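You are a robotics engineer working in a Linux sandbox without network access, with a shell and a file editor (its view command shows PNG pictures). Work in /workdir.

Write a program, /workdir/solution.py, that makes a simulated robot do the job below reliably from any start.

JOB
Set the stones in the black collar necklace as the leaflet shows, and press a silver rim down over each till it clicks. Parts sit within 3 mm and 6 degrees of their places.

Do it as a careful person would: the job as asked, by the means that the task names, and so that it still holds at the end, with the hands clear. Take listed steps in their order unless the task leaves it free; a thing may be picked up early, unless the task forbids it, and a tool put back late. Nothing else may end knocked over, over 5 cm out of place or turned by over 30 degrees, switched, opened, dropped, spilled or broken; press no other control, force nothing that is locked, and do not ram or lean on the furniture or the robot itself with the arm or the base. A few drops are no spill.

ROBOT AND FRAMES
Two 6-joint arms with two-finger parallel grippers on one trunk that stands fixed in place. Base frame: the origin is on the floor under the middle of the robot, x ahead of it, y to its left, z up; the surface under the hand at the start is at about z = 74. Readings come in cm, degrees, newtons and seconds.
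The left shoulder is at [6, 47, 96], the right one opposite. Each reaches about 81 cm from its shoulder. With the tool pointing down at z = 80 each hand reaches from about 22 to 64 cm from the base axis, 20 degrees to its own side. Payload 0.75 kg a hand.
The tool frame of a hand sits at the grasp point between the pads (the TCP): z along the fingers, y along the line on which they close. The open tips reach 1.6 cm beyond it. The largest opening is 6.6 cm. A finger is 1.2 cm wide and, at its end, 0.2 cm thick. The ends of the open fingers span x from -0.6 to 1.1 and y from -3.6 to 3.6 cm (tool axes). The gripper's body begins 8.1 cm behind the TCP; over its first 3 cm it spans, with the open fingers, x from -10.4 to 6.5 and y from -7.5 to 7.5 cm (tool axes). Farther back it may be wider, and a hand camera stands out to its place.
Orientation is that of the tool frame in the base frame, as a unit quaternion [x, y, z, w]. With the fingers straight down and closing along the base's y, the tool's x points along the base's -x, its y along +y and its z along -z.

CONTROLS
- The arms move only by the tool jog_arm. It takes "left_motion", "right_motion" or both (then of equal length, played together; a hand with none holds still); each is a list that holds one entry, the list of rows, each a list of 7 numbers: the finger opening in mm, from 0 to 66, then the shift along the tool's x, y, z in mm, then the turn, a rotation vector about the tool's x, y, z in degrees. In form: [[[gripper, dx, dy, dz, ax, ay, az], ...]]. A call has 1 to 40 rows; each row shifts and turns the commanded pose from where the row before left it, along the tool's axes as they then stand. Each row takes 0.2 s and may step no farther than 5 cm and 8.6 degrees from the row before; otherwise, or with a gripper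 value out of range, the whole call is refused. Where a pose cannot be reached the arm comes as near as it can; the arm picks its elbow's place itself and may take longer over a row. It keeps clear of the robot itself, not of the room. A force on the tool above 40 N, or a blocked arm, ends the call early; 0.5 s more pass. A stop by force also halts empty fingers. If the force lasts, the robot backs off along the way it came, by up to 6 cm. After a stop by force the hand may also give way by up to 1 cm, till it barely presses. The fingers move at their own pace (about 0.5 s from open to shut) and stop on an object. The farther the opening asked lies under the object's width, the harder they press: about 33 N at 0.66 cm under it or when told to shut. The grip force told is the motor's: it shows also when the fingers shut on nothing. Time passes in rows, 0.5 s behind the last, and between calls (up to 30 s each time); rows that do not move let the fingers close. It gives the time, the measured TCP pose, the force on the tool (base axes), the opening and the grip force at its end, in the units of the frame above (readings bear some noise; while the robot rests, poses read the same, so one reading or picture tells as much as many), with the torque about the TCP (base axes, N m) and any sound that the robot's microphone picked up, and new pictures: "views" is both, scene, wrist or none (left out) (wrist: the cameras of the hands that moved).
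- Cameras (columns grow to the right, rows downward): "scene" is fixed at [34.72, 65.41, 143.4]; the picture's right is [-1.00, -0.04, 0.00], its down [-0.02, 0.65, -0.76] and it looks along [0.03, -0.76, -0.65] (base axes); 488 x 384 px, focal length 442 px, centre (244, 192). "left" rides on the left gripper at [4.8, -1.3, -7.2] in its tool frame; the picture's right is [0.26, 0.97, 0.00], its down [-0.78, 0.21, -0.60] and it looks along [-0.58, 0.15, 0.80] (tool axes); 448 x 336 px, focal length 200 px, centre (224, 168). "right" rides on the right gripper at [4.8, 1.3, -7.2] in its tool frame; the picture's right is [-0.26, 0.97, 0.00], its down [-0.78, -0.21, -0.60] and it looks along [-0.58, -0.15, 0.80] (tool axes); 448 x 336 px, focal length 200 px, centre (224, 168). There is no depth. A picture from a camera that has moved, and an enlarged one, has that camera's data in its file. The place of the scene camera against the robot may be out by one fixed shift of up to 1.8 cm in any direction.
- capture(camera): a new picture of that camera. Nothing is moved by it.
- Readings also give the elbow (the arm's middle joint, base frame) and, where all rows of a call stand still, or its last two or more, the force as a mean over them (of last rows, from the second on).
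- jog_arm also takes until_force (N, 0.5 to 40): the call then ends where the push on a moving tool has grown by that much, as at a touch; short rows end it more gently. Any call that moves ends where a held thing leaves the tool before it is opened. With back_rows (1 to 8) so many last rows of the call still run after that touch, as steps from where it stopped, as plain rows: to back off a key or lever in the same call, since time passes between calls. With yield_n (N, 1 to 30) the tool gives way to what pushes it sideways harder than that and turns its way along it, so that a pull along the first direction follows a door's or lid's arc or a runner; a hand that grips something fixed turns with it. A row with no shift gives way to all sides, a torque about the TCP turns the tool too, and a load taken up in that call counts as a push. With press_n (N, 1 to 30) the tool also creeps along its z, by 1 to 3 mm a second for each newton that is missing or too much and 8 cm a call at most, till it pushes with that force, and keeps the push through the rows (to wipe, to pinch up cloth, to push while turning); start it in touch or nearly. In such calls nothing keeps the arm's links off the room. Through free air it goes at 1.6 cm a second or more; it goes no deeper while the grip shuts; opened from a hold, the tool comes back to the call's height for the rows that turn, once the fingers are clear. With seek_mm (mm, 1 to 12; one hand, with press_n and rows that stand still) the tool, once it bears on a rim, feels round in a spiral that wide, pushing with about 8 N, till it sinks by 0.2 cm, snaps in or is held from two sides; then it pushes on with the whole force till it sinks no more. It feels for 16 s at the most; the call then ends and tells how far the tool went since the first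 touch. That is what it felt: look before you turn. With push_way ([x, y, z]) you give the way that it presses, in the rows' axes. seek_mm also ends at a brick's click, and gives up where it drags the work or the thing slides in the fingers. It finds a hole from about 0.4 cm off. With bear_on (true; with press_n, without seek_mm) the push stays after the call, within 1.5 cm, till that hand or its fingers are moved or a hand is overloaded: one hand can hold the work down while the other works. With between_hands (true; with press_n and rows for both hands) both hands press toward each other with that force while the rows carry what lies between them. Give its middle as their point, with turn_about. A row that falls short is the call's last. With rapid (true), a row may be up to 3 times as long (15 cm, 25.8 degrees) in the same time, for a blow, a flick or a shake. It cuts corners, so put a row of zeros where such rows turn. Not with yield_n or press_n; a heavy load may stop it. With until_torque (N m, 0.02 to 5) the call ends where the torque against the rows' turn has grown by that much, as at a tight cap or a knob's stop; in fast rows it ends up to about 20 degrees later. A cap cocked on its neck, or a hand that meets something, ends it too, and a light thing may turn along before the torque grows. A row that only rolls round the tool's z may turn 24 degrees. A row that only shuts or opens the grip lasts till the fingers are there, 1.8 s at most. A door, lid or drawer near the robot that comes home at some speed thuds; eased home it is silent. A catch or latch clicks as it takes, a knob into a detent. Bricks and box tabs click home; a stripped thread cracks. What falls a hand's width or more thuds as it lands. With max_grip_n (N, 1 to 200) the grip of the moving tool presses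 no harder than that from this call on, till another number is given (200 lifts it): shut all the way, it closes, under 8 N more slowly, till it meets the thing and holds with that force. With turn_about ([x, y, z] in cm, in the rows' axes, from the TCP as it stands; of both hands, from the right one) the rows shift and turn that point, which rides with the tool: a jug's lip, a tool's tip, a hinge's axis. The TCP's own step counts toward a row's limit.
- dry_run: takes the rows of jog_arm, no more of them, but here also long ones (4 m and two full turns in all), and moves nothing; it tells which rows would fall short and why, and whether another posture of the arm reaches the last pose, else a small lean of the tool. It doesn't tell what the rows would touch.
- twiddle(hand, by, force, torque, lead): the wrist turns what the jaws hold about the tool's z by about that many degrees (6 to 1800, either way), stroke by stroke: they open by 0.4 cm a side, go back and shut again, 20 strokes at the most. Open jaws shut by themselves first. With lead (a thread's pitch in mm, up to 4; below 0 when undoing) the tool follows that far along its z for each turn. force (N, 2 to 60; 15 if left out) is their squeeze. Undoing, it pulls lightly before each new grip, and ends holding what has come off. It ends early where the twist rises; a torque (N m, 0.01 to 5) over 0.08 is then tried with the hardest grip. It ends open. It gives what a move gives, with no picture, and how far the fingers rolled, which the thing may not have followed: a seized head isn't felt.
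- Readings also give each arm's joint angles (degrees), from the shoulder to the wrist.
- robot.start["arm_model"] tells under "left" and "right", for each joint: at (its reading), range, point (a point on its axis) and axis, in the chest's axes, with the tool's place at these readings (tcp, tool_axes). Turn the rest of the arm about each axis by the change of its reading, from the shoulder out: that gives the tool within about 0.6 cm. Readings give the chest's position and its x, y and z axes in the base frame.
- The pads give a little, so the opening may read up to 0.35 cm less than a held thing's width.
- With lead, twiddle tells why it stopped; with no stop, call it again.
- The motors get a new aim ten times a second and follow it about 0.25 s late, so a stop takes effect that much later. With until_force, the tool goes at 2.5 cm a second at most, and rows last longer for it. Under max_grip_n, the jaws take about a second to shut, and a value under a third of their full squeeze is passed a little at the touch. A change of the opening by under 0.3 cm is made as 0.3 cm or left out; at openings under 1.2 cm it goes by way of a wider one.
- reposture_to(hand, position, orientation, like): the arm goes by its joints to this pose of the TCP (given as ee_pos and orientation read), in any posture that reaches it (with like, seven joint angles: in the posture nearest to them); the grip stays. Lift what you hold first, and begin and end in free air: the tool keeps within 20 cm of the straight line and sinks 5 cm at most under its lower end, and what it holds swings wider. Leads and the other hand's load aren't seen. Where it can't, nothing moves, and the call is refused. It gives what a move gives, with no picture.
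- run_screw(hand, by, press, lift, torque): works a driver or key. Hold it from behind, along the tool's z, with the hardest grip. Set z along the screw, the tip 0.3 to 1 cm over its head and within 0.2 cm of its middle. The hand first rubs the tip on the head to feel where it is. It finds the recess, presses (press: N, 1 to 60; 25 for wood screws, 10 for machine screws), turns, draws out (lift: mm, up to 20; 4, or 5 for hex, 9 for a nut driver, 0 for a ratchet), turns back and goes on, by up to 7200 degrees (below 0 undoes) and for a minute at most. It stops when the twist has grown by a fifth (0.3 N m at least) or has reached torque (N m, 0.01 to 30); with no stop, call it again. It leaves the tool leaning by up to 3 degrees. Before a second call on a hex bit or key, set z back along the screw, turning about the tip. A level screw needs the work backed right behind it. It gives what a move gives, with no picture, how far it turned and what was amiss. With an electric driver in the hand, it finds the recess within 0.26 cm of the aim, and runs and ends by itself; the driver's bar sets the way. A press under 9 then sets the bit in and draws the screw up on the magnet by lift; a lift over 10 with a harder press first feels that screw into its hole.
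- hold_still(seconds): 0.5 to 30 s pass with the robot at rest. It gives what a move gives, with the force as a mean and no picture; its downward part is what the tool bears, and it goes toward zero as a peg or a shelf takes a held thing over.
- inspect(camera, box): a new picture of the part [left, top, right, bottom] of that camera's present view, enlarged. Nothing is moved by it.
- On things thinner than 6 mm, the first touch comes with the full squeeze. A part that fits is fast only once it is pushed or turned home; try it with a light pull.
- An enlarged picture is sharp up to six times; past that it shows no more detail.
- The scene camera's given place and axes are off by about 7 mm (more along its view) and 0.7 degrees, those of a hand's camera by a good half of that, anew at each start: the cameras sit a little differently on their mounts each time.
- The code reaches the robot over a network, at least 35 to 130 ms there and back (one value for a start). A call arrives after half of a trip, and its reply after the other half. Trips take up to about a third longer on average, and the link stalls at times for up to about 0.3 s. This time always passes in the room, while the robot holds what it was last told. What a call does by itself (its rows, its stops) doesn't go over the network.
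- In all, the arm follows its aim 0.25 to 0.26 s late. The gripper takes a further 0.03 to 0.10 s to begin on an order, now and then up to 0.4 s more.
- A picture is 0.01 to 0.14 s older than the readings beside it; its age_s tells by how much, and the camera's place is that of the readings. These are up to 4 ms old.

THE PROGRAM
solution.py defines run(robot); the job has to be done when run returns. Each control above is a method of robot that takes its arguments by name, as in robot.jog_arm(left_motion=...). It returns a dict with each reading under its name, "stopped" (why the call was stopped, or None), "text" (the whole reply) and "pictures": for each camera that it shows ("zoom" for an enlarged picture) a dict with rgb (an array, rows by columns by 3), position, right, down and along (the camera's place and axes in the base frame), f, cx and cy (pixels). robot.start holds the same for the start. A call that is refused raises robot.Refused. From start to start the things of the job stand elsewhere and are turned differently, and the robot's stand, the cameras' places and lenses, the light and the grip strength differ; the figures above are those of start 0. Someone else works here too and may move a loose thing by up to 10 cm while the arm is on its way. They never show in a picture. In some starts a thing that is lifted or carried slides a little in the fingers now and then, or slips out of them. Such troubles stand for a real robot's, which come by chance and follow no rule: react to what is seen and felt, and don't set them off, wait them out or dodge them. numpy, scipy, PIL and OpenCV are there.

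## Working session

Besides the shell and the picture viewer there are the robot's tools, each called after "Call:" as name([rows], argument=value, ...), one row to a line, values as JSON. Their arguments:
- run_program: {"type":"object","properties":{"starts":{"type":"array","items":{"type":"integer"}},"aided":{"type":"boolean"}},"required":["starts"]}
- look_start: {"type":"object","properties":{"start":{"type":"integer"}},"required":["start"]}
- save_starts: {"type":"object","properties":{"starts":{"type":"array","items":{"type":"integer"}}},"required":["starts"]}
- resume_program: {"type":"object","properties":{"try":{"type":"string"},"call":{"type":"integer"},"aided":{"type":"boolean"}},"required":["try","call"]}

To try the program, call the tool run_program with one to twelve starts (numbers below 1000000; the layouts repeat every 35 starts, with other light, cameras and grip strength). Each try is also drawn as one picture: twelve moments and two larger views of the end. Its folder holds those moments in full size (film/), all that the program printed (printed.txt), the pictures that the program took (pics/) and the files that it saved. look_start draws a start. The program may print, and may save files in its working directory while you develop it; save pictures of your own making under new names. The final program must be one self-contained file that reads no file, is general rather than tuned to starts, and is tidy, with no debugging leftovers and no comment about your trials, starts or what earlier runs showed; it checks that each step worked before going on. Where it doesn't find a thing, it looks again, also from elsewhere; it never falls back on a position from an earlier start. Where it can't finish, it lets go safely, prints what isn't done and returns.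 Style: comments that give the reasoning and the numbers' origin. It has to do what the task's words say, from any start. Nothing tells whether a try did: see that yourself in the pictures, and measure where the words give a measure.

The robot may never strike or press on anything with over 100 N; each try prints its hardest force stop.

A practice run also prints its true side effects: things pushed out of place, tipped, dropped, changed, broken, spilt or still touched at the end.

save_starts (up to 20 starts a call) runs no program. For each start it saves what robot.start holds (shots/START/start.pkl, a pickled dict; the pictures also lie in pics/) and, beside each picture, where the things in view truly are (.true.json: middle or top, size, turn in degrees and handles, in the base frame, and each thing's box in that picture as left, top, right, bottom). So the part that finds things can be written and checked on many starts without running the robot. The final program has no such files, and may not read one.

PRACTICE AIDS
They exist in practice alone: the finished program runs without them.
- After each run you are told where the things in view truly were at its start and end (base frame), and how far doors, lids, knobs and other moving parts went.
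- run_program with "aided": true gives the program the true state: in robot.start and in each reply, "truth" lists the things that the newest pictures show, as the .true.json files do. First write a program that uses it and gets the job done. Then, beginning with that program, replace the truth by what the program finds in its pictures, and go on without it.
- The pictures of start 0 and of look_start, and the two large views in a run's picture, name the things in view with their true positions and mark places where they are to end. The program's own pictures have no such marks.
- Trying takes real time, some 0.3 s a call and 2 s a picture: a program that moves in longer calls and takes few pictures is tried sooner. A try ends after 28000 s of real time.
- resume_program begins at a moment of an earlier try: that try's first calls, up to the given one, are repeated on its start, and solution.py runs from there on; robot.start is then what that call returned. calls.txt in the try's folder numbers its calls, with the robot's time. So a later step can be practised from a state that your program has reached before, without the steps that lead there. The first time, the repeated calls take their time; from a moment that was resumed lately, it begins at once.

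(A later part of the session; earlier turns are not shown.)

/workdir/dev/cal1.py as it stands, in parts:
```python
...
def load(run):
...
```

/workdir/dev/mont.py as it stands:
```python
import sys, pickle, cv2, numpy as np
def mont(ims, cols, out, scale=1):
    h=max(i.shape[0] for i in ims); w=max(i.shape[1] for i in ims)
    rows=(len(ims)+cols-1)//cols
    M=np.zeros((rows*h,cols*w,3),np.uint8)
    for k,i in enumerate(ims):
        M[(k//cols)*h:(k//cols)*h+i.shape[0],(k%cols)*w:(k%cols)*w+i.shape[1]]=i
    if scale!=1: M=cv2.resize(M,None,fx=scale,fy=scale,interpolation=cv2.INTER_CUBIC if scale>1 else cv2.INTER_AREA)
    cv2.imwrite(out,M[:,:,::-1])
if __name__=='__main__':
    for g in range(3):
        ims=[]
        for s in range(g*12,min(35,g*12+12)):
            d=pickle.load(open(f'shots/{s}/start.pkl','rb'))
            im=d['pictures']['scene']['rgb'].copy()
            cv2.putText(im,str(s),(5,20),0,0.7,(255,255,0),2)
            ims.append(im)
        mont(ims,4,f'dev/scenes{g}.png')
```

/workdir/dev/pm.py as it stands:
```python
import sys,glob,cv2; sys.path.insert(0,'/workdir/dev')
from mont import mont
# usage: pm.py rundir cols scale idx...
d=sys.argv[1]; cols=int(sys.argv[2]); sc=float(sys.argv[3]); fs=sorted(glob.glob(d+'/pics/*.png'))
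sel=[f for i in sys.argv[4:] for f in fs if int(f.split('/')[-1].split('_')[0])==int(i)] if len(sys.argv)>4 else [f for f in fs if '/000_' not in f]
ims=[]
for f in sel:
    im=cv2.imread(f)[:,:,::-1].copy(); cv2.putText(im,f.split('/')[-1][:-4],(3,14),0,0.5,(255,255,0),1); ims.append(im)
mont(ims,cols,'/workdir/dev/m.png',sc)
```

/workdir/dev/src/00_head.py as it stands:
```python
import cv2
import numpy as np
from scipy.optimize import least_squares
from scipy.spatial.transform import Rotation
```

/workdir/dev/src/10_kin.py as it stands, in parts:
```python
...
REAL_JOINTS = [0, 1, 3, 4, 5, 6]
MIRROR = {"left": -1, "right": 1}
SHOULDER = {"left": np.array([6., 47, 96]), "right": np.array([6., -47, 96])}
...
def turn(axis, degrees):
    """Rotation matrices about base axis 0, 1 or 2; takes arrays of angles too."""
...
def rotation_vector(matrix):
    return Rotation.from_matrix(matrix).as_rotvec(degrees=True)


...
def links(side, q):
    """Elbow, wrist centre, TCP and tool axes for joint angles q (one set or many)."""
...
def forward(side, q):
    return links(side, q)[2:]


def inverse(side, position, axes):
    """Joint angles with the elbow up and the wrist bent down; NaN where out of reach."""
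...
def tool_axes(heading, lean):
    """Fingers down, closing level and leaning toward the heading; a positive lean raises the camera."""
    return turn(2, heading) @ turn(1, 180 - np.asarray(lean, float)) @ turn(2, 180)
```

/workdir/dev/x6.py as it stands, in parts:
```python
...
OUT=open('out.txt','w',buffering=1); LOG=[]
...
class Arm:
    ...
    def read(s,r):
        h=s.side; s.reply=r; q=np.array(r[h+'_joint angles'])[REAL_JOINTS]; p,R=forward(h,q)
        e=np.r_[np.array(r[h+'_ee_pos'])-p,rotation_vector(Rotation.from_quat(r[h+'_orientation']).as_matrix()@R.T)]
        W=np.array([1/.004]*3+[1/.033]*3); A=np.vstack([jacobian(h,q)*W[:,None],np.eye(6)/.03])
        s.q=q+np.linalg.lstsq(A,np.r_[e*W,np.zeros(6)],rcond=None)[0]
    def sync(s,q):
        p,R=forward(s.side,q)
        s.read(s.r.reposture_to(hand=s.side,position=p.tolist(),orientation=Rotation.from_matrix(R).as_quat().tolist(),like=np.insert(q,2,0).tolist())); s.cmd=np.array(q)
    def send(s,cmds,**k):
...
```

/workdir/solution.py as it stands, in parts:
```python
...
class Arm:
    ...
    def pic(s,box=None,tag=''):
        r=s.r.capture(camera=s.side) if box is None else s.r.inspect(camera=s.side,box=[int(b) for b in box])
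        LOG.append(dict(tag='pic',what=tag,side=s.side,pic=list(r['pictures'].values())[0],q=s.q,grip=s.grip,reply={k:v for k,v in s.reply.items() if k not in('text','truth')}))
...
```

```bash
cd /workdir; sed -n 1,22p runs/010_start25/out.txt | cut -c1-170; grep -c ODD runs/010*/out.txt; python dev/pm.py runs/010_start12 5 0.8 $(ls runs/010_start12/pics/*.png | xargs -n1 basename | cut -d_ -f1 | sed -n 4,18p)
```

```text
far    n22 h2 d [  0.74  21.88  14.91  32.14 -67.11 129.67] e [-0.08 -0.76  0.14  0.44  0.02 -0.62] mm [-0.7  -0.12 -3.81]
far    n51 h2 d [  34.53    7.31  -27.33  -38.49   18.74 -313.62] e [ 0.05  0.33 -0.15 -0.09 -0.24 -1.03] mm [-0.6   1.2   1.28]
up     n 8 h2 d [  0.95  49.37 -70.41 -23.4   32.    51.62] e [-0.01  0.57  0.05 -0.29 -0.08  0.56] mm [ 0.16 -1.44  6.33]
fine   n 2 h1 d [-0.01  3.22  0.73 -1.38 -3.01  2.47] e [ 0.1   0.31 -0.57  0.03  0.11  0.35] mm [-0.17  1.8   0.15]
fine   n 1 h1 d [ 0.1   0.31 -0.57  0.03  0.11  0.35] e [ 0.   -0.12  0.2  -0.26 -0.13 -0.02] mm [-0.34 -0.34 -0.57]
fine   n 1 h1 d [ 0.   -0.12  0.2  -0.26 -0.13 -0.02] e [ 0.02  0.25 -0.57  0.51  0.68 -0.14] mm [0.93 0.19 0.54]
fine   n 1 h1 d [ 0.02  0.25 -0.57  0.51  0.68 -0.14] e [-0.05 -0.22  0.29 -0.31 -0.24  0.36] mm [-0.94 -0.65 -1.27]
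up     n 2 h2 d [-0.05 -2.87 -0.38  0.78  2.69 -1.55] e [ 0.1   0.12 -0.47  0.09  0.21  0.04] mm [ 0.16  1.67 -1.26]
up     n 3 h2 d [  0.81  -2.36   1.4   12.62  -1.77 -23.56] e [ 0.01  0.29 -0.29  0.01  0.05  0.25] mm [-0.22  0.45  1.45]
fine   n 2 h2 d [ 0.01  2.73  0.82 -0.7  -3.38  1.43] e [-0.02  0.55 -0.45  0.02  0.04 -0.19] mm [-0.41  0.26  3.46]
fine   n 1 h2 d [-0.02  0.55 -0.45  0.02  0.04 -0.19] e [-0.    0.03 -0.38  0.03  0.11  0.15] mm [-0.88  1.01 -1.86]
fine   n 1 h2 d [-0.    0.03 -0.38  0.03  0.11  0.15] e [ 0.   -0.18 -0.02  0.03  0.19 -0.37] mm [-0.03 -0.03 -1.96]
fine   n 1 h2 d [ 0.   -0.18 -0.02  0.03  0.19 -0.37] e [-0.07 -0.04 -0.    0.24 -0.03 -0.06] mm [-0.17 -0.   -0.37]
up     n 2 h2 d [-0.07 -2.49 -1.11  0.95  3.41 -1.24] e [-0.04 -0.32  0.05 -0.15  0.06  0.03] mm [-0.9  -0.37 -3.36]
up     n41 h2 d [ -5.51   5.1  -12.17  34.58   8.23 277.55] e [-0.08 -0.35  0.17 -0.09  0.02  0.43] mm [-0.94 -0.77 -2.85]
fine   n 1 h3 d [-0.08  1.62  2.05  0.64 -3.61 -1.08] e [ 0.13  0.15  0.4  -0.08 -0.21  0.28] mm [ 1.83 -0.25  4.15]
fine   n 1 h3 d [ 0.13  0.15  0.4  -0.08 -0.21  0.28] e [ 0.07 -0.35  0.61  0.04 -0.29  0.04] mm [ 1.02  0.06 -0.55]
fine   n 1 h3 d [ 0.07 -0.35  0.61  0.04 -0.29  0.04] e [-0.01 -0.29 -0.52  0.11  0.57  0.14] mm [-0.39  1.16 -6.15]
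fine   n 1 h3 d [-0.01 -0.29 -0.52  0.11  0.57  0.14] e [-0.01 -0.23  0.84 -0.14 -0.44 -0.03] mm [ 0.47 -1.5   2.37]
up     n 1 h2 d [-0.01 -2.2  -1.05 -0.88  3.18  1.48] e [-0.03  0.26  0.02  0.03 -0.14 -0.04] mm [-0.17 -0.35  2.96]
up     n40 h2 d [   5.69   -0.31    1.33  -35.91   -2.14 -274.76] e [-0.15  0.4  -0.14 -0.14 -0.13  0.07] mm [-1.61 -1.31  3.43]
fine   n 2 h1 d [-0.15  2.44  1.63 -0.8  -3.78  1.34] e [-0.14  0.65 -0.2   0.12  0.05 -0.46] mm [-0.26 -1.67  6.33]
runs/010_start12/out.txt:0
runs/010_start16/out.txt:0
runs/010_start25/out.txt:0
runs/010_start3/out.txt:0
```

View /workdir/dev/m.png

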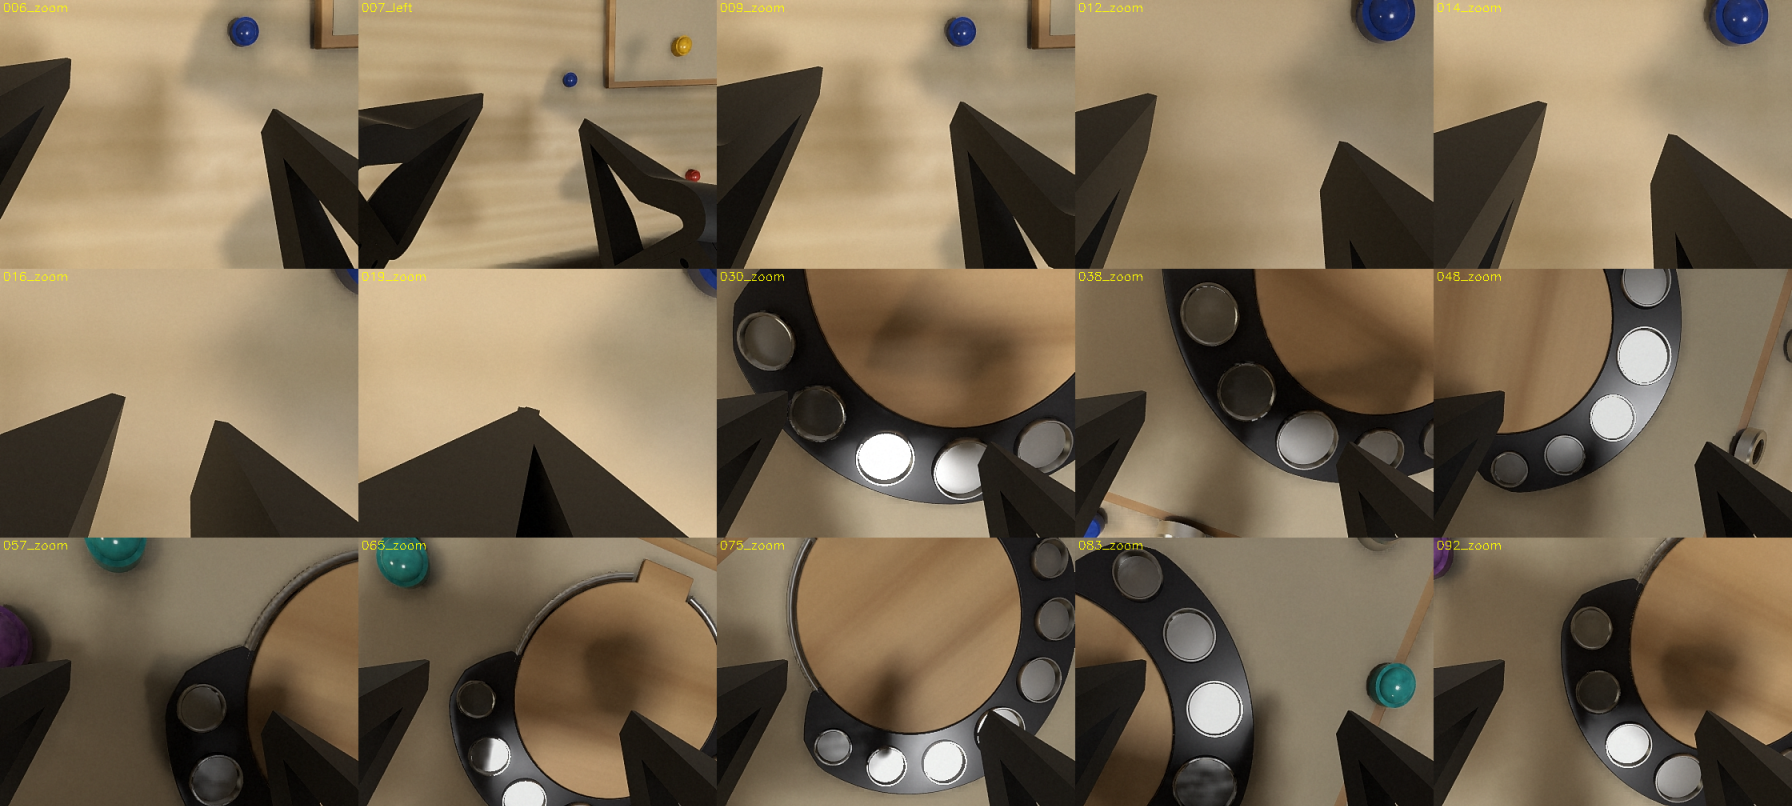

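```bash
cd /workdir/dev; cat > core.py <<'E'
import glob,os
_d=os.path.dirname(__file__)
for _f in sorted(glob.glob(_d+'/src/[0-8]*.py')): exec(compile(open(_f).read(),_f,'exec'))
np.set_printoptions(suppress=True,precision=3,linewidth=220)
E
cat > f1.py <<'E'
from core import *; import pickle
def basis(side,q):
    e,w,p,R=links(side,q); B=turn(2,MIRROR[side]*q[0]); h=B[:,0]; S=SHOULDER[side]; F=B@turn(1,q[1]+q[2]); m=MIRROR[side]
    ax=[np.array([0,0,m]),B[:,1],B[:,1],m*F[:,2],(F@turn(2,m*q[3]))[:,1],m*R[:,2]]
    t=lambda v,i: np.cross(v,[0,0,-1])@ax[i]
    return [[t(v,i) for v in vs] for i,vs in enumerate([[],[(e-S)/30,F[:,2],R[:,2],R[:,0]],[F[:,2],R[:,2],R[:,0]],[R[:,2],R[:,0]],[R[:,2],R[:,0]],[R[:,0]]])]
for j in range(6):
  for s in (12,25,3,16):
    L=pickle.load(open(f'../runs/010_start{s}/log.pkl','rb'))
    for h in ('left','right'):
        D=[e for e in L if 'edge' in e and e['side']==h and abs(e['q'][j]-e['q0'][j])>.8 and e['hold']>=2]
        if len(D)<8: continue
        A=np.array([[e['sg'][j],1]+basis(h,e['q'])[j] for e in D]); y=np.array([e['edge'][j]-e['q'][j] for e in D])
        x=np.linalg.lstsq(np.vstack([A,np.diag([0,1]+[.05]*(A.shape[1]-2))]),np.r_[y,np.zeros(A.shape[1])],rcond=None)[0]
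        print(j,s,h[0],len(D),x,'rms %.3f'%np.std(A@x-y))
E
python f1.py
```

```text
0 12 l 12 [0.166 0.009] rms 0.116
0 12 r 12 [0.18  0.015] rms 0.133
0 25 l 11 [ 0.107 -0.043] rms 0.069
0 25 r 12 [0.14  0.007] rms 0.059
0 3 l 13 [ 0.099 -0.057] rms 0.112
0 3 r 12 [0.101 0.005] rms 0.102
0 16 l 12 [0.075 0.023] rms 0.110
0 16 r 12 [ 0.097 -0.032] rms 0.078
1 12 l 25 [ 1.212 -0.045 -0.853 -0.968  1.224 -0.677] rms 0.315
1 12 r 31 [ 1.208  0.093 -1.252 -0.216 -1.577 -0.063] rms 0.349
1 25 l 26 [ 1.264 -0.045 -1.796  0.734 -3.623  0.854] rms 0.393
1 25 r 29 [ 1.441 -0.164 -0.716 -0.826  0.568 -0.422] rms 0.283
1 3 l 26 [ 1.231 -0.062 -1.021 -0.372 -0.388 -0.189] rms 0.225
1 3 r 28 [ 1.228 -0.042 -0.723 -0.513 -0.388 -0.403] rms 0.280
1 16 l 28 [ 1.218 -0.105 -0.688 -1.24   1.347 -0.57 ] rms 0.301
1 16 r 27 [ 1.162 -0.04  -1.221 -0.472 -0.304 -0.052] rms 0.189
2 12 l 29 [-0.118  0.038 -0.067 -0.06  -0.08 ] rms 0.499
2 12 r 31 [ 0.128 -0.198 -0.246  0.597 -0.078] rms 0.634
2 25 l 28 [-0.228  0.042 -0.804  1.639 -0.558] rms 0.467
2 25 r 30 [ 0.342  0.08  -0.022 -1.041  0.152] rms 0.437
2 3 l 27 [ 0.304  0.048 -0.588 -0.037  0.052] rms 0.283
2 3 r 24 [-0.141  0.037 -1.055  2.042 -0.529] rms 0.598
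2 16 l 27 [-0.017  0.153  0.068 -1.122  0.208] rms 0.788
2 16 r 32 [ 0.162 -0.078  0.136 -0.611 -0.08 ] rms 0.398
3 12 l 15 [ 0.123  0.072  0.39  -0.434] rms 0.258
3 12 r 18 [ 0.009 -0.128  0.509 -0.575] rms 0.135
3 25 l 19 [ 0.102  0.015 -0.982  0.353] rms 0.164
3 25 r 17 [-0.168 -0.229  1.297 -0.602] rms 0.418
3 3 l 17 [ 0.187  0.109 -0.336 -0.041] rms 0.448
3 3 r 22 [ 0.299  0.262 -5.113  2.327] rms 0.440
3 16 l 22 [ 0.487  0.089 -1.28   0.465] rms 0.706
3 16 r 18 [ 0.336  0.07  -0.996  0.273] rms 0.641
4 12 l 30 [-0.236 -0.015  0.324 -0.359] rms 0.303
4 12 r 30 [ 0.195  0.135 -1.054  0.071] rms 0.446
4 25 l 27 [-0.202  0.223 -0.86   0.105] rms 0.261
4 25 r 29 [ 0.096 -0.192  0.279 -0.054] rms 0.311
4 3 l 28 [ 0.181  0.088 -0.079 -0.098] rms 0.181
4 3 r 30 [-0.094  0.276 -0.854  0.27 ] rms 0.380
4 16 l 28 [ 0.059  0.013  0.735 -0.509] rms 0.267
4 16 r 30 [ 0.01  -0.15   0.292  0.131] rms 0.298
5 12 l 24 [ 0.024 -0.012  1.14 ] rms 0.300
5 12 r 25 [ 0.035  0.073 -0.537] rms 0.239
5 25 l 25 [ 0.34  -0.17  -6.457] rms 0.358
5 25 r 20 [0.137 0.217 1.308] rms 0.570
5 3 l 21 [-0.049 -0.122 -2.506] rms 0.454
5 3 r 26 [-0.094 -0.053 -1.994] rms 0.495
5 16 l 27 [-0.142 -0.067  1.166] rms 0.665
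5 16 r 25 [-0.069 -0.054 -1.648] rms 0.505
```

```bash
cd /workdir/dev; sed '/^def run/,$d' x6.py > xlib.py; cat > x7.py <<'E'
def run(robot):
    A={h:Arm(robot,h) for h in MIRROR}; rng=np.random.default_rng(0)
    for h,a in A.items(): a.sync(inverse(h,np.array([28,-42.*MIRROR[h],97]),turn(1,180)))
    h='left'; a=A[h]
    for p,R in (([48,2,86],tool_axes(-45,30)),([40,22,86],tool_axes(-30,10))):
        q=inverse(h,np.array(p,float),R); a.sync(q); print('pose',q,file=OUT)
        d=np.array([1,2.4,1.5,1,-1.5,1])
        for n,hold in ((2,0),(2,0),(2,6),(4,0),(8,0),(16,0),(32,0),(80,0),(2,0)):
            for sg in (1,-1):
                c0=a.cmd.copy(); c1=q+sg*d/2*1.6
                r=a.send([c0+(c1-c0)*t for t in np.arange(1,n+1)/n]+[c1]*hold); l=a.cmd-a.q
                t=r['time']; F=r[h+'_wrist_force']; T=r[h+'_ft_torque']
                a.read(robot.hold_still(seconds=2))
                print(n,hold,sg,'lag',l,'after2s',a.cmd-a.q,F,T,'%.1f'%t,file=OUT)
        for i in range(3):
            a.read(robot.hold_still(seconds=30)); print('30s',a.cmd-a.q,a.reply[h+'_mean force'],a.reply[h+'_ft_torque'],file=OUT)
        for k in range(8):
            a.send([a.cmd+[0,0,0,0,.1,0]]); print('j4 step',a.cmd-a.q,file=OUT)
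        for k in range(8):
            a.send([a.cmd+[0,0,0,0,0,.1]]); print('j5 step',a.cmd-a.q,file=OUT)
E
cat src/00_head.py src/10_kin.py xlib.py x7.py > ../solution.py
```

```text
(no output)
```

Call:
run_program(starts=[12])

```text
start 12: the program ran to its end; ended at 461 s after 118 calls; force stops 0; side effects: none; picture: runs/011_start12/film.png
truly, at the start (base frame, cm): large purple stone middle [55.2, 15.7, 75.8], turned 96.0 degrees; medium teal stone middle [42.0, -7.9, 75.7], turned 142.0 degrees; medium teal stone middle [60.0, 12.3, 75.7], turned 25.0 degrees; small red stone middle [63.5, 16.3, 75.7], turned 10.0 degrees; small red stone middle [28.4, 13.6, 74.6], turned 108.0 degrees; tiny blue stone middle [39.3, 8.3, 74.5], turned -61.0 degrees; tiny blue stone middle [42.6, 32.6, 74.5], turned -79.0 degrees; large silver rim middle [44.2, -20.3, 75.5], turned 27.0 degrees; medium silver rim middle [47.7, -28.5, 75.3], turned -8.0 degrees; medium silver rim middle [63.3, -23.3, 75.5], turned -70.0 degrees; small silver rim middle [36.0, -15.2, 74.4], turned 0.0 degrees; small silver rim middle [40.9, 3.5, 75.2], turned -128.0 degrees; tiny silver rim middle [45.8, -14.6, 75.5], turned -157.0 degrees; tiny silver rim middle [39.0, -3.6, 74.4], turned -133.0 degrees; black collar necklace middle [55.2, 0.0, 75.5], turned -90.0 degrees; medium yellow stone middle [46.0, 18.8, 75.7], turned -90.0 degrees
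truly, at the end (base frame, cm): large purple stone middle [55.2, 15.7, 75.8], turned 96.0 degrees; medium teal stone middle [42.0, -7.9, 75.7], turned 142.0 degrees; medium teal stone middle [60.0, 12.3, 75.7], turned 25.0 degrees; small red stone middle [63.5, 16.3, 75.7], turned 10.0 degrees; small red stone middle [28.4, 13.6, 74.6], turned 108.0 degrees; tiny blue stone middle [39.3, 8.3, 74.5], turned -61.0 degrees; tiny blue stone middle [42.6, 32.6, 74.5], turned -79.0 degrees; large silver rim middle [44.2, -20.3, 75.5], turned 27.0 degrees; medium silver rim middle [47.7, -28.5, 75.3], turned -8.0 degrees; medium silver rim middle [63.3, -23.3, 75.5], turned -70.0 degrees; small silver rim middle [36.0, -15.2, 74.4], turned 0.0 degrees; small silver rim middle [40.9, 3.5, 75.2], turned -128.0 degrees; tiny silver rim middle [45.8, -14.6, 75.5], turned -157.0 degrees; tiny silver rim middle [39.0, -3.6, 74.4], turned -133.0 degrees; medium yellow stone middle [46.0, 18.8, 75.7], turned -90.0 degrees; small green stone middle [59.0, 24.1, 75.7], turned -90.0 degrees
```

```bash
cd /workdir; cat runs/011_start12/out.txt | cut -c1-170
```

```text
pose [  47.36   40.34   72.65   -1.96   37.05 -176.4 ]
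2 0 1 lag [ 0.01 -0.36  0.19  1.08 -0.31 -0.92] after2s [-0.02 -0.42  0.08  1.04 -0.25 -0.99] [3.1, -3.9, 5.5] [0.3, 0.19, -0.04] 7.9
2 0 -1 lag [-0.72 -2.78 -1.21  1.65  0.54 -2.4 ] after2s [-0.66 -2.65 -0.98  1.73  0.33 -2.31] [-2.6, 2.1, -6.5] [-0.35, -0.18, 0.05] 11.5
2 0 1 lag [-0.02 -0.33 -0.07  1.23 -0.07 -1.04] after2s [-0.04 -0.44 -0.23  1.21  0.14 -1.05] [3.0, -3.4, 4.8] [0.31, 0.14, -0.04] 15.2
2 0 -1 lag [-0.49 -2.87 -0.59  1.35 -0.   -1.69] after2s [-0.48 -2.77 -0.48  1.54 -0.01 -1.83] [1.1, -1.9, -6.9] [-0.06, 0.05, 0.03] 18.9
2 6 1 lag [-0.13 -0.34 -0.02  1.11 -0.07 -1.04] after2s [-0.18 -0.39 -0.1   1.1  -0.05 -1.03] [2.9, -3.1, 3.8] [0.3, 0.21, -0.04] 23.7
2 6 -1 lag [-0.56 -2.6  -0.85  1.23  0.16 -1.8 ] after2s [-0.54 -2.48 -0.79  1.23  0.11 -1.83] [0.3, -0.6, -6.5] [-0.3, -0.12, 0.06] 28.6
4 0 1 lag [-0.08 -0.11 -0.21  1.19 -0.09 -1.04] after2s [-0.09 -0.16 -0.33  1.14 -0.05 -1.04] [4.2, -3.9, 4.0] [0.35, 0.19, -0.07] 32.6
4 0 -1 lag [-0.64 -2.88 -0.46  1.35 -0.26 -1.91] after2s [-0.62 -2.77 -0.38  1.41 -0.25 -1.92] [-1.3, 1.1, -6.9] [-0.27, -0.09, 0.03] 36.7
8 0 1 lag [-0.06 -0.23 -0.13  1.34 -0.13 -1.31] after2s [-0.1  -0.34 -0.25  1.34 -0.06 -1.39] [3.7, -3.5, 5.1] [0.33, 0.17, -0.03] 41.5
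8 0 -1 lag [-0.71 -2.85 -0.84  1.52  0.06 -1.95] after2s [-0.66 -2.75 -0.63  1.5  -0.07 -1.92] [-2.8, 1.8, -7.1] [-0.31, -0.16, 0.03] 46.4
16 0 1 lag [-0.1  -0.33  0.11  1.12 -0.28 -1.02] after2s [-0.15 -0.44  0.08  1.14 -0.26 -1.02] [4.3, -2.9, 4.2] [0.26, 0.07, -0.03] 52.8
16 0 -1 lag [-0.59 -2.74 -1.03  1.46  0.25 -1.6 ] after2s [-0.6  -2.64 -0.85  1.55  0.15 -1.91] [-3.3, 1.9, -6.8] [-0.31, -0.17, -0.03] 59.2
32 0 1 lag [-0.02 -0.25 -0.3   0.67  0.19 -0.69] after2s [-0.08 -0.3  -0.37  0.92  0.22 -0.81] [3.4, -2.3, 3.7] [0.01, 0.11, 0.02] 69.0
32 0 -1 lag [-0.57 -2.76 -0.97  1.15  0.1  -1.61] after2s [-0.53 -2.62 -0.9   1.16  0.1  -1.6 ] [0.7, -1.8, -6.8] [0.06, 0.21, 0.05] 78.7
80 0 1 lag [-0.22 -0.06 -0.97  0.64  0.61 -0.91] after2s [-0.19 -0.08 -1.06  0.62  0.61 -0.89] [1.1, -2.7, 3.7] [0.17, 0.03, -0.04] 98.5
80 0 -1 lag [-0.55 -2.61 -0.97  1.22  0.12 -1.73] after2s [-0.54 -2.56 -0.81  1.21  0.07 -1.72] [-1.7, 0.7, -7.6] [-0.26, -0.29, -0.02] 118.4
2 0 1 lag [ 0.1  -0.6   0.44  0.94 -0.44 -0.55] after2s [ 0.04 -0.67  0.23  0.91 -0.35 -0.65] [3.6, -4.2, 4.4] [0.32, 0.17, -0.04] 122.0
2 0 -1 lag [-0.58 -3.24 -0.22  1.02 -0.14 -1.71] after2s [-0.52 -3.14  0.06  1.11 -0.37 -1.59] [-2.7, 1.6, -7.3] [-0.3, -0.11, 0.05] 125.7
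30s [-0.41 -2.41  0.37  1.15 -0.46 -1.6 ] [3.44, -3.79, -3.88] [-0.02, 0.0, 0.04]
30s [-0.39 -1.98  0.31  1.16 -0.49 -1.61] [2.48, -2.72, -1.66] [0.01, -0.01, 0.01]
30s [-0.43 -1.77  0.02  1.37 -0.27 -1.62] [3.1, -3.18, -0.36] [0.05, 0.09, 0.01]
j4 step [-0.43 -1.76  0.02  1.37 -0.17 -1.62]
j4 step [-0.43 -1.76  0.02  1.37 -0.07 -1.62]
j4 step [-0.44 -1.8  -0.05  1.35  0.05 -1.62]
j4 step [-0.43 -1.77 -0.28  1.34  0.3  -1.62]
j4 step [-0.43 -1.74 -0.32  1.35  0.06 -1.6 ]
j4 step [-0.43 -1.76 -0.26  1.33  0.03 -1.59]
j4 step [-0.43 -1.74 -0.25  1.33  0.13 -1.59]
j4 step [-0.43 -1.73 -0.27  1.33  0.24 -1.59]
j5 step [-0.43 -1.72 -0.35  1.35  0.22 -1.49]
j5 step [-0.43 -1.7  -0.4   1.35  0.25 -1.39]
j5 step [-0.45 -1.69 -0.44  1.35  0.24 -1.3 ]
j5 step [-0.42 -1.71 -0.4   1.05 -0.04 -1.3 ]
j5 step [-0.42 -1.69 -0.41  1.05 -0.05 -1.2 ]
j5 step [-0.41 -1.7  -0.36  1.06 -0.11 -1.09]
j5 step [-0.4  -1.69 -0.33  1.01 -0.19 -1.04]
j5 step [-0.41 -1.64 -0.39  1.04 -0.19 -0.93]
pose [  36.89   16.64  108.74   -1.7    44.71 -172.01]
2 0 1 lag [ 0.12 -0.15 -0.14  0.48  0.   -0.26] after2s [ 0.09 -0.19 -0.26  0.48 -0.   -0.33] [3.6, -1.6, 4.8] [0.27, 0.22, -0.06] 235.9
2 0 -1 lag [-0.2  -2.2  -0.87 -0.18  0.4  -0.11] after2s [-0.13 -2.11 -0.58 -0.22  0.13 -0.11] [-2.7, 0.9, -7.6] [-0.26, -0.25, 0.01] 239.6
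2 0 1 lag [-0.16 -0.02  0.13  0.37 -0.12 -0.13] after2s [-0.24 -0.1  -0.09  0.36  0.07 -0.23] [3.1, -1.9, 5.3] [0.24, 0.22, -0.13] 243.2
2 0 -1 lag [-0.28 -2.05 -0.86 -0.18  0.17 -0.09] after2s [-0.18 -1.92 -0.71 -0.23  0.07 -0.03] [-2.6, 1.4, -8.0] [-0.25, -0.24, 0.07] 246.8
2 6 1 lag [ 0.05  0.08 -0.4  -0.1  -0.05  0.16] after2s [ 0.04  0.01 -0.46 -0.12 -0.01  0.15] [2.1, -1.3, 4.9] [0.21, 0.21, -0.09] 251.7
2 6 -1 lag [-0.16 -1.79 -1.15 -0.26  0.31  0.04] after2s [-0.12 -1.72 -1.03 -0.25  0.28  0.06] [-1.1, 0.6, -7.5] [-0.26, -0.2, 0.04] 256.5
4 0 1 lag [ 0.19  0.06 -0.07  0.07 -0.2   0.17] after2s [ 0.09 -0.12 -0.12  0.08 -0.13  0.06] [3.3, -0.7, 5.0] [0.18, 0.27, -0.01] 260.6
4 0 -1 lag [-0.16 -2.09 -0.98 -0.31  0.27 -0.21] after2s [-0.1  -2.   -0.85 -0.31  0.22 -0.13] [-2.2, -0.3, -8.4] [-0.24, -0.24, 0.06] 264.6
8 0 1 lag [ 0.12 -0.04 -0.08  0.14 -0.09  0.05] after2s [ 0.11 -0.12 -0.13  0.14 -0.12  0.05] [1.0, 0.2, 3.9] [0.02, 0.06, -0.02] 269.4
8 0 -1 lag [-0.06 -2.16 -0.63 -0.32  0.03  0.39] after2s [-0.03 -2.09 -0.48 -0.21  0.01  0.37] [-2.5, 1.3, -7.6] [-0.23, -0.26, 0.02] 274.3
16 0 1 lag [ 0.18 -0.05  0.03  0.28 -0.22  0.15] after2s [ 0.11 -0.05 -0.15  0.29 -0.12  0.18] [2.4, -1.7, 5.4] [0.18, 0.3, 0.02] 280.7
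16 0 -1 lag [-0.3  -2.09 -0.67 -0.07 -0.01 -0.13] after2s [-0.23 -1.99 -0.57 -0.06  0.   -0.14] [-2.9, -0.6, -8.0] [-0.22, -0.21, 0.03] 287.2
32 0 1 lag [ 0.08 -0.03 -0.24  0.35  0.19 -0.24] after2s [ 0.06 -0.07 -0.32  0.34  0.25 -0.25] [2.7, -0.4, 4.8] [0.16, 0.33, 0.0] 296.8
32 0 -1 lag [-0.21 -2.11 -0.64 -0.11 -0.11  0.09] after2s [-0.2  -2.   -0.57 -0.12 -0.09  0.1 ] [-2.3, 0.2, -8.3] [-0.26, -0.23, 0.05] 306.5
80 0 1 lag [-0.36  0.49 -0.3   0.6  -0.42 -0.51] after2s [-0.35  0.47 -0.46  0.61 -0.32 -0.51] [2.8, -1.8, 5.2] [0.19, 0.29, 0.06] 326.4
80 0 -1 lag [-0.22 -2.15 -0.6   0.08 -0.12 -0.02] after2s [-0.14 -2.09 -0.42  0.06 -0.23  0.08] [-1.8, 0.5, -8.9] [-0.23, -0.26, 0.05] 346.4
2 0 1 lag [ 0.26  0.09 -0.06 -0.01 -0.21  0.38] after2s [ 0.23  0.04 -0.32 -0.01 -0.02  0.37] [3.2, -1.7, 5.9] [0.26, 0.23, -0.1] 350.0
2 0 -1 lag [-0.26 -2.08 -0.96  0.11  0.37 -0.39] after2s [-0.23 -1.98 -0.78  0.16  0.28 -0.43] [-3.0, 0.6, -7.7] [-0.28, -0.2, 0.03] 353.6
30s [ 0.01 -1.35 -0.51  0.22  0.18 -0.27] [2.43, -2.37, -4.02] [-0.04, -0.02, 0.06]
30s [ 0.03 -1.11 -0.44  0.2   0.14 -0.3 ] [1.86, -1.46, -1.75] [0.04, -0.01, -0.02]
30s [ 0.05 -0.94 -0.44  0.19  0.1  -0.23] [1.02, -0.83, -0.86] [-0.03, 0.01, 0.03]
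j4 step [ 0.05 -0.94 -0.44  0.19  0.2  -0.23]
j4 step [ 0.04 -0.95 -0.43  0.19  0.3  -0.24]
j4 step [ 0.04 -0.94 -0.44  0.19  0.41 -0.24]
j4 step [ 0.05 -0.92 -0.46  0.31  0.31 -0.37]
j4 step [ 0.03 -0.9  -0.47  0.33  0.4  -0.33]
j4 step [ 0.02 -0.9  -0.47  0.22  0.47 -0.31]
j4 step [-0.   -0.91 -0.5  -0.02  0.51 -0.09]
j4 step [-0.01 -0.9  -0.51 -0.03  0.6  -0.09]
j5 step [-0.01 -0.91 -0.49 -0.    0.55  0.  ]
j5 step [-0.01 -0.91 -0.46 -0.    0.49  0.1 ]
j5 step [-0.01 -0.91 -0.46 -0.    0.49  0.2 ]
j5 step [-0.01 -0.91 -0.46 -0.    0.49  0.3 ]
j5 step [-0.02 -0.89 -0.42  0.11  0.33 -0.12]
j5 step [-0.01 -0.88 -0.41  0.11  0.33 -0.01]
j5 step [-0.03 -0.88 -0.41  0.16  0.33 -0.04]
j5 step [-0.03 -0.87 -0.41  0.16  0.32  0.06]
```

```bash
cd /workdir/dev; cat > f2.py <<'E'
from core import *; import pickle
L=pickle.load(open(f'../runs/010_start12/log.pkl','rb'))
for e in L:
    if e['tag']=='pic' and e['side']=='left':
        r=e['reply']; h=e['side']; q=np.array(r[h+'_joint angles'])[REAL_JOINTS]; p,R=forward(h,q); P=np.array(r[h+'_ee_pos']); Rr=Rotation.from_quat(r[h+'_orientation']).as_matrix()
        c=e['pic']; Rc=Rotation.from_matrix(np.array([c['right'],c['down'],c['along']]).T).as_matrix()
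        print(e['what'][:3],(P-p)*10,rotation_vector(Rr@R.T),'| cam in read',Rr.T@(c['position']-P),rotation_vector(Rr.T@Rc),'| in fk',R.T@(c['position']-p),rotation_vector(R.T@Rc),r['chest position'])
E
python f2.py
```

```text
fin [-0.123  0.424  0.02 ] [0.018 0.106 0.066] | cam in read [ 4.909 -1.42  -7.183] [-31.23  -23.901  72.39 ] | in fk [ 4.898 -1.459 -7.189] [-31.295 -23.979  72.297] [-0.0, -0.0, 96.01]
fin [-0.123  0.424  0.02 ] [0.018 0.106 0.066] | cam in read [ 4.909 -1.42  -7.183] [-31.23  -23.901  72.39 ] | in fk [ 4.898 -1.459 -7.189] [-31.295 -23.979  72.297] [-0.0, -0.0, 96.01]
fin [0.018 0.434 0.179] [-0.05  -0.022  0.045] | cam in read [ 4.92  -1.401 -7.174] [-31.268 -24.033  72.402] | in fk [ 4.911 -1.449 -7.199] [-31.263 -23.975  72.357] [-0.0, -0.0, 96.01]
fin [-0.036  0.33  -0.123] [-0.091  0.051  0.01 ] | cam in read [ 4.92  -1.401 -7.174] [-31.222 -24.051  72.352] | in fk [ 4.902 -1.446 -7.167] [-31.314 -23.994  72.314] [-0.0, -0.0, 96.01]
fin [0.039 0.035 0.094] [ 0.03   0.024 -0.036] | cam in read [ 4.884 -1.401 -7.198] [-31.269 -23.906  72.331] | in fk [ 4.896 -1.402 -7.203] [-31.285 -23.946  72.363] [-0.0, -0.0, 96.01]
fin [-0.334  0.065  0.032] [-0.005  0.088  0.088] | cam in read [ 4.885 -1.404 -7.172] [-31.247 -23.916  72.429] | in fk [ 4.866 -1.405 -7.184] [-31.303 -23.962  72.318] [-0.0, -0.0, 96.01]
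fin [-0.493 -0.08  -0.206] [-0.014  0.091  0.022] | cam in read [ 4.88  -1.435 -7.206] [-31.271 -23.957  72.392] | in fk [ 4.842 -1.418 -7.202] [-31.353 -23.995  72.343] [-0.0, -0.0, 96.01]
col [ 0.23   0.468 -0.444] [0.057 0.054 0.087] | cam in read [ 4.91  -1.416 -7.212] [-31.283 -23.983  72.48 ] | in fk [ 4.912 -1.467 -7.162] [-31.291 -24.052  72.377] [-0.0, -0.0, 96.01]
col [-0.348 -0.175 -0.197] [-0.059  0.005  0.114] | cam in read [ 4.98  -1.35  -7.195] [-31.252 -24.113  72.453] | in fk [ 4.937 -1.353 -7.183] [-31.305 -24.069  72.339] [-0.0, -0.0, 96.01]
col [-0.273  0.002  0.077] [0.039 0.067 0.1  ] | cam in read [ 4.734 -1.407 -7.272] [-31.167 -23.889  72.528] | in fk [ 4.74  -1.392 -7.276] [-31.23  -23.869  72.412] [-0.0, -0.0, 96.01]
col [-0.484  0.241 -0.406] [0.013 0.121 0.087] | cam in read [ 4.909 -1.387 -7.157] [-31.246 -24.014  72.455] | in fk [ 4.86  -1.409 -7.138] [-31.29  -24.126  72.347] [-0.0, -0.0, 96.01]
col [-0.331 -0.278  0.301] [-0.056  0.092 -0.035] | cam in read [ 4.929 -1.389 -7.2  ] [-31.212 -23.97   72.391] | in fk [ 4.923 -1.369 -7.232] [-31.325 -24.012  72.395] [-0.0, -0.0, 96.01]
col [ 0.03   0.204 -0.366] [0.057 0.038 0.05 ] | cam in read [ 4.789 -1.442 -7.209] [-31.257 -23.877  72.386] | in fk [ 4.767 -1.457 -7.178] [-31.289 -23.934  72.322] [-0.0, -0.0, 96.01]
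col [-0.132 -0.015  0.204] [ 0.13   0.014 -0.011] | cam in read [ 4.744 -1.396 -7.261] [-31.134 -23.836  72.45 ] | in fk [ 4.77  -1.382 -7.268] [-31.221 -23.947  72.431] [-0.0, -0.0, 96.01]
col [-0.132 -0.227 -0.005] [ 0.019  0.047 -0.03 ] | cam in read [ 4.95  -1.381 -7.183] [-31.301 -23.961  72.332] | in fk [ 4.942 -1.355 -7.185] [-31.316 -24.017  72.354] [-0.0, -0.0, 96.01]
col [0.112 0.087 0.323] [-0.032  0.03  -0.12 ] | cam in read [ 4.898 -1.392 -7.204] [-31.178 -23.96   72.353] | in fk [ 4.92  -1.407 -7.229] [-31.243 -23.952  72.464] [-0.0, -0.0, 96.01]
```

```bash
cd /workdir/dev; cat > x8.py <<'E'
def run(robot):
    A={h:Arm(robot,h) for h in MIRROR}; rng=np.random.default_rng(0)
    for h,a in A.items(): a.sync(inverse(h,np.array([28,-42.*MIRROR[h],97]),turn(1,180)))
    h='left'; a=A[h]
    q=inverse(h,np.array([48,2,83.]),tool_axes(-25,25)); a.sync(q)
    box=[187,130,262,186]
    def shot(tag):
        a.pic(box,tag); LOG[-1]['cmd']=a.cmd.copy()
    for k in range(8): a.read(robot.hold_still(seconds=.5 if k<4 else 8)); shot('hold')
    for k in range(4): a.send([a.cmd]); shot('zero')
    for k in range(12): a.send([a.cmd+[0,0,0,0,.08,0]]); shot('j4')
    for k in range(12): a.send([a.cmd+[0,0,.1,0,0,0]]); shot('j2')
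    for k in range(12): a.send([a.cmd+[.05,0,0,0,0,0]]); shot('j0')
    pickle.dump(LOG,open('log.pkl','wb'))
E
cat src/00_head.py src/10_kin.py xlib.py x8.py > ../solution.py
cat > f3.py <<'E'
from core import *; import pickle,sys
L=pickle.load(open(sys.argv[1]+'/log.pkl','rb'))
g=lambda e: cv2.GaussianBlur(cv2.cvtColor(e['pic']['rgb'],cv2.COLOR_RGB2GRAY).astype(np.float32),(0,0),1.5)
def Rc(c): return Rotation.from_matrix(np.array([c['right'],c['down'],c['along']]).T).as_matrix()
c=L[0]['pic']; v=Rc(c)@np.array([(224-c['cx'])/c['f'],(168-c['cy'])/c['f'],1]); d=(75.5-c['position'][2])/v[2]; X=c['position']+v*d; s=c['f']/d/10
W=np.eye(2,3,dtype=np.float32); q0=np.array(L[0]['reply']['left_joint angles'])[REAL_JOINTS]
for e in L:
    _,W=cv2.findTransformECC(g(L[0]),g(e),W,cv2.MOTION_EUCLIDEAN); c=e['pic']; u=Rc(c).T@(X-c['position']); u=u[:2]/u[2]*c['f']+[c['cx'],c['cy']]-[224,168]
    print(e['what'],'seen mm',(W@[224,168,1]-[224,168])/s,'roll %.2f'%np.degrees(W[1,0]),'cam pred',u/s,'joints',np.array(e['reply']['left_joint angles'])[REAL_JOINTS]-q0,np.array(e['reply']['left_ee_pos'])-L[0]['reply']['left_ee_pos'])
E
```

```text
(no output)
```

Call:
run_program(starts=[12])

```text
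start 12: the program ran to its end; ended at 84 s after 99 calls; force stops 0; side effects: none; picture: runs/012_start12/film.png
truly, at the start (base frame, cm): large purple stone middle [55.2, 15.7, 75.8], turned 96.0 degrees; medium teal stone middle [42.0, -7.9, 75.7], turned 142.0 degrees; medium teal stone middle [60.0, 12.3, 75.7], turned 25.0 degrees; small red stone middle [63.5, 16.3, 75.7], turned 10.0 degrees; small red stone middle [28.4, 13.6, 74.6], turned 108.0 degrees; tiny blue stone middle [39.3, 8.3, 74.5], turned -61.0 degrees; tiny blue stone middle [42.6, 32.6, 74.5], turned -79.0 degrees; large silver rim middle [44.2, -20.3, 75.5], turned 27.0 degrees; medium silver rim middle [47.7, -28.5, 75.3], turned -8.0 degrees; medium silver rim middle [63.3, -23.3, 75.5], turned -70.0 degrees; small silver rim middle [36.0, -15.2, 74.4], turned 0.0 degrees; small silver rim middle [40.9, 3.5, 75.2], turned -128.0 degrees; tiny silver rim middle [45.8, -14.6, 75.5], turned -157.0 degrees; tiny silver rim middle [39.0, -3.6, 74.4], turned -133.0 degrees; black collar necklace middle [55.2, 0.0, 75.5], turned -90.0 degrees; medium yellow stone middle [46.0, 18.8, 75.7], turned -90.0 degrees
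truly, at the end (base frame, cm): large purple stone middle [55.2, 15.7, 75.8], turned 96.0 degrees; medium teal stone middle [42.0, -7.9, 75.7], turned 142.0 degrees; medium teal stone middle [60.0, 12.3, 75.7], turned 25.0 degrees; small red stone middle [63.5, 16.3, 75.7], turned 10.0 degrees; small red stone middle [28.4, 13.6, 74.6], turned 108.0 degrees; tiny blue stone middle [39.3, 8.3, 74.5], turned -61.0 degrees; tiny blue stone middle [42.6, 32.6, 74.5], turned -79.0 degrees; large silver rim middle [44.2, -20.3, 75.5], turned 27.0 degrees; medium silver rim middle [47.7, -28.5, 75.3], turned -8.0 degrees; medium silver rim middle [63.3, -23.3, 75.5], turned -70.0 degrees; small silver rim middle [36.0, -15.2, 74.4], turned 0.0 degrees; small silver rim middle [40.9, 3.5, 75.2], turned -128.0 degrees; tiny silver rim middle [45.8, -14.6, 75.5], turned -157.0 degrees; tiny silver rim middle [39.0, -3.6, 74.4], turned -133.0 degrees; black collar necklace middle [55.2, 0.0, 75.5], turned -90.0 degrees; collar stone board middle [53.5, 0.0, 74.8], turned -90.0 degrees
```

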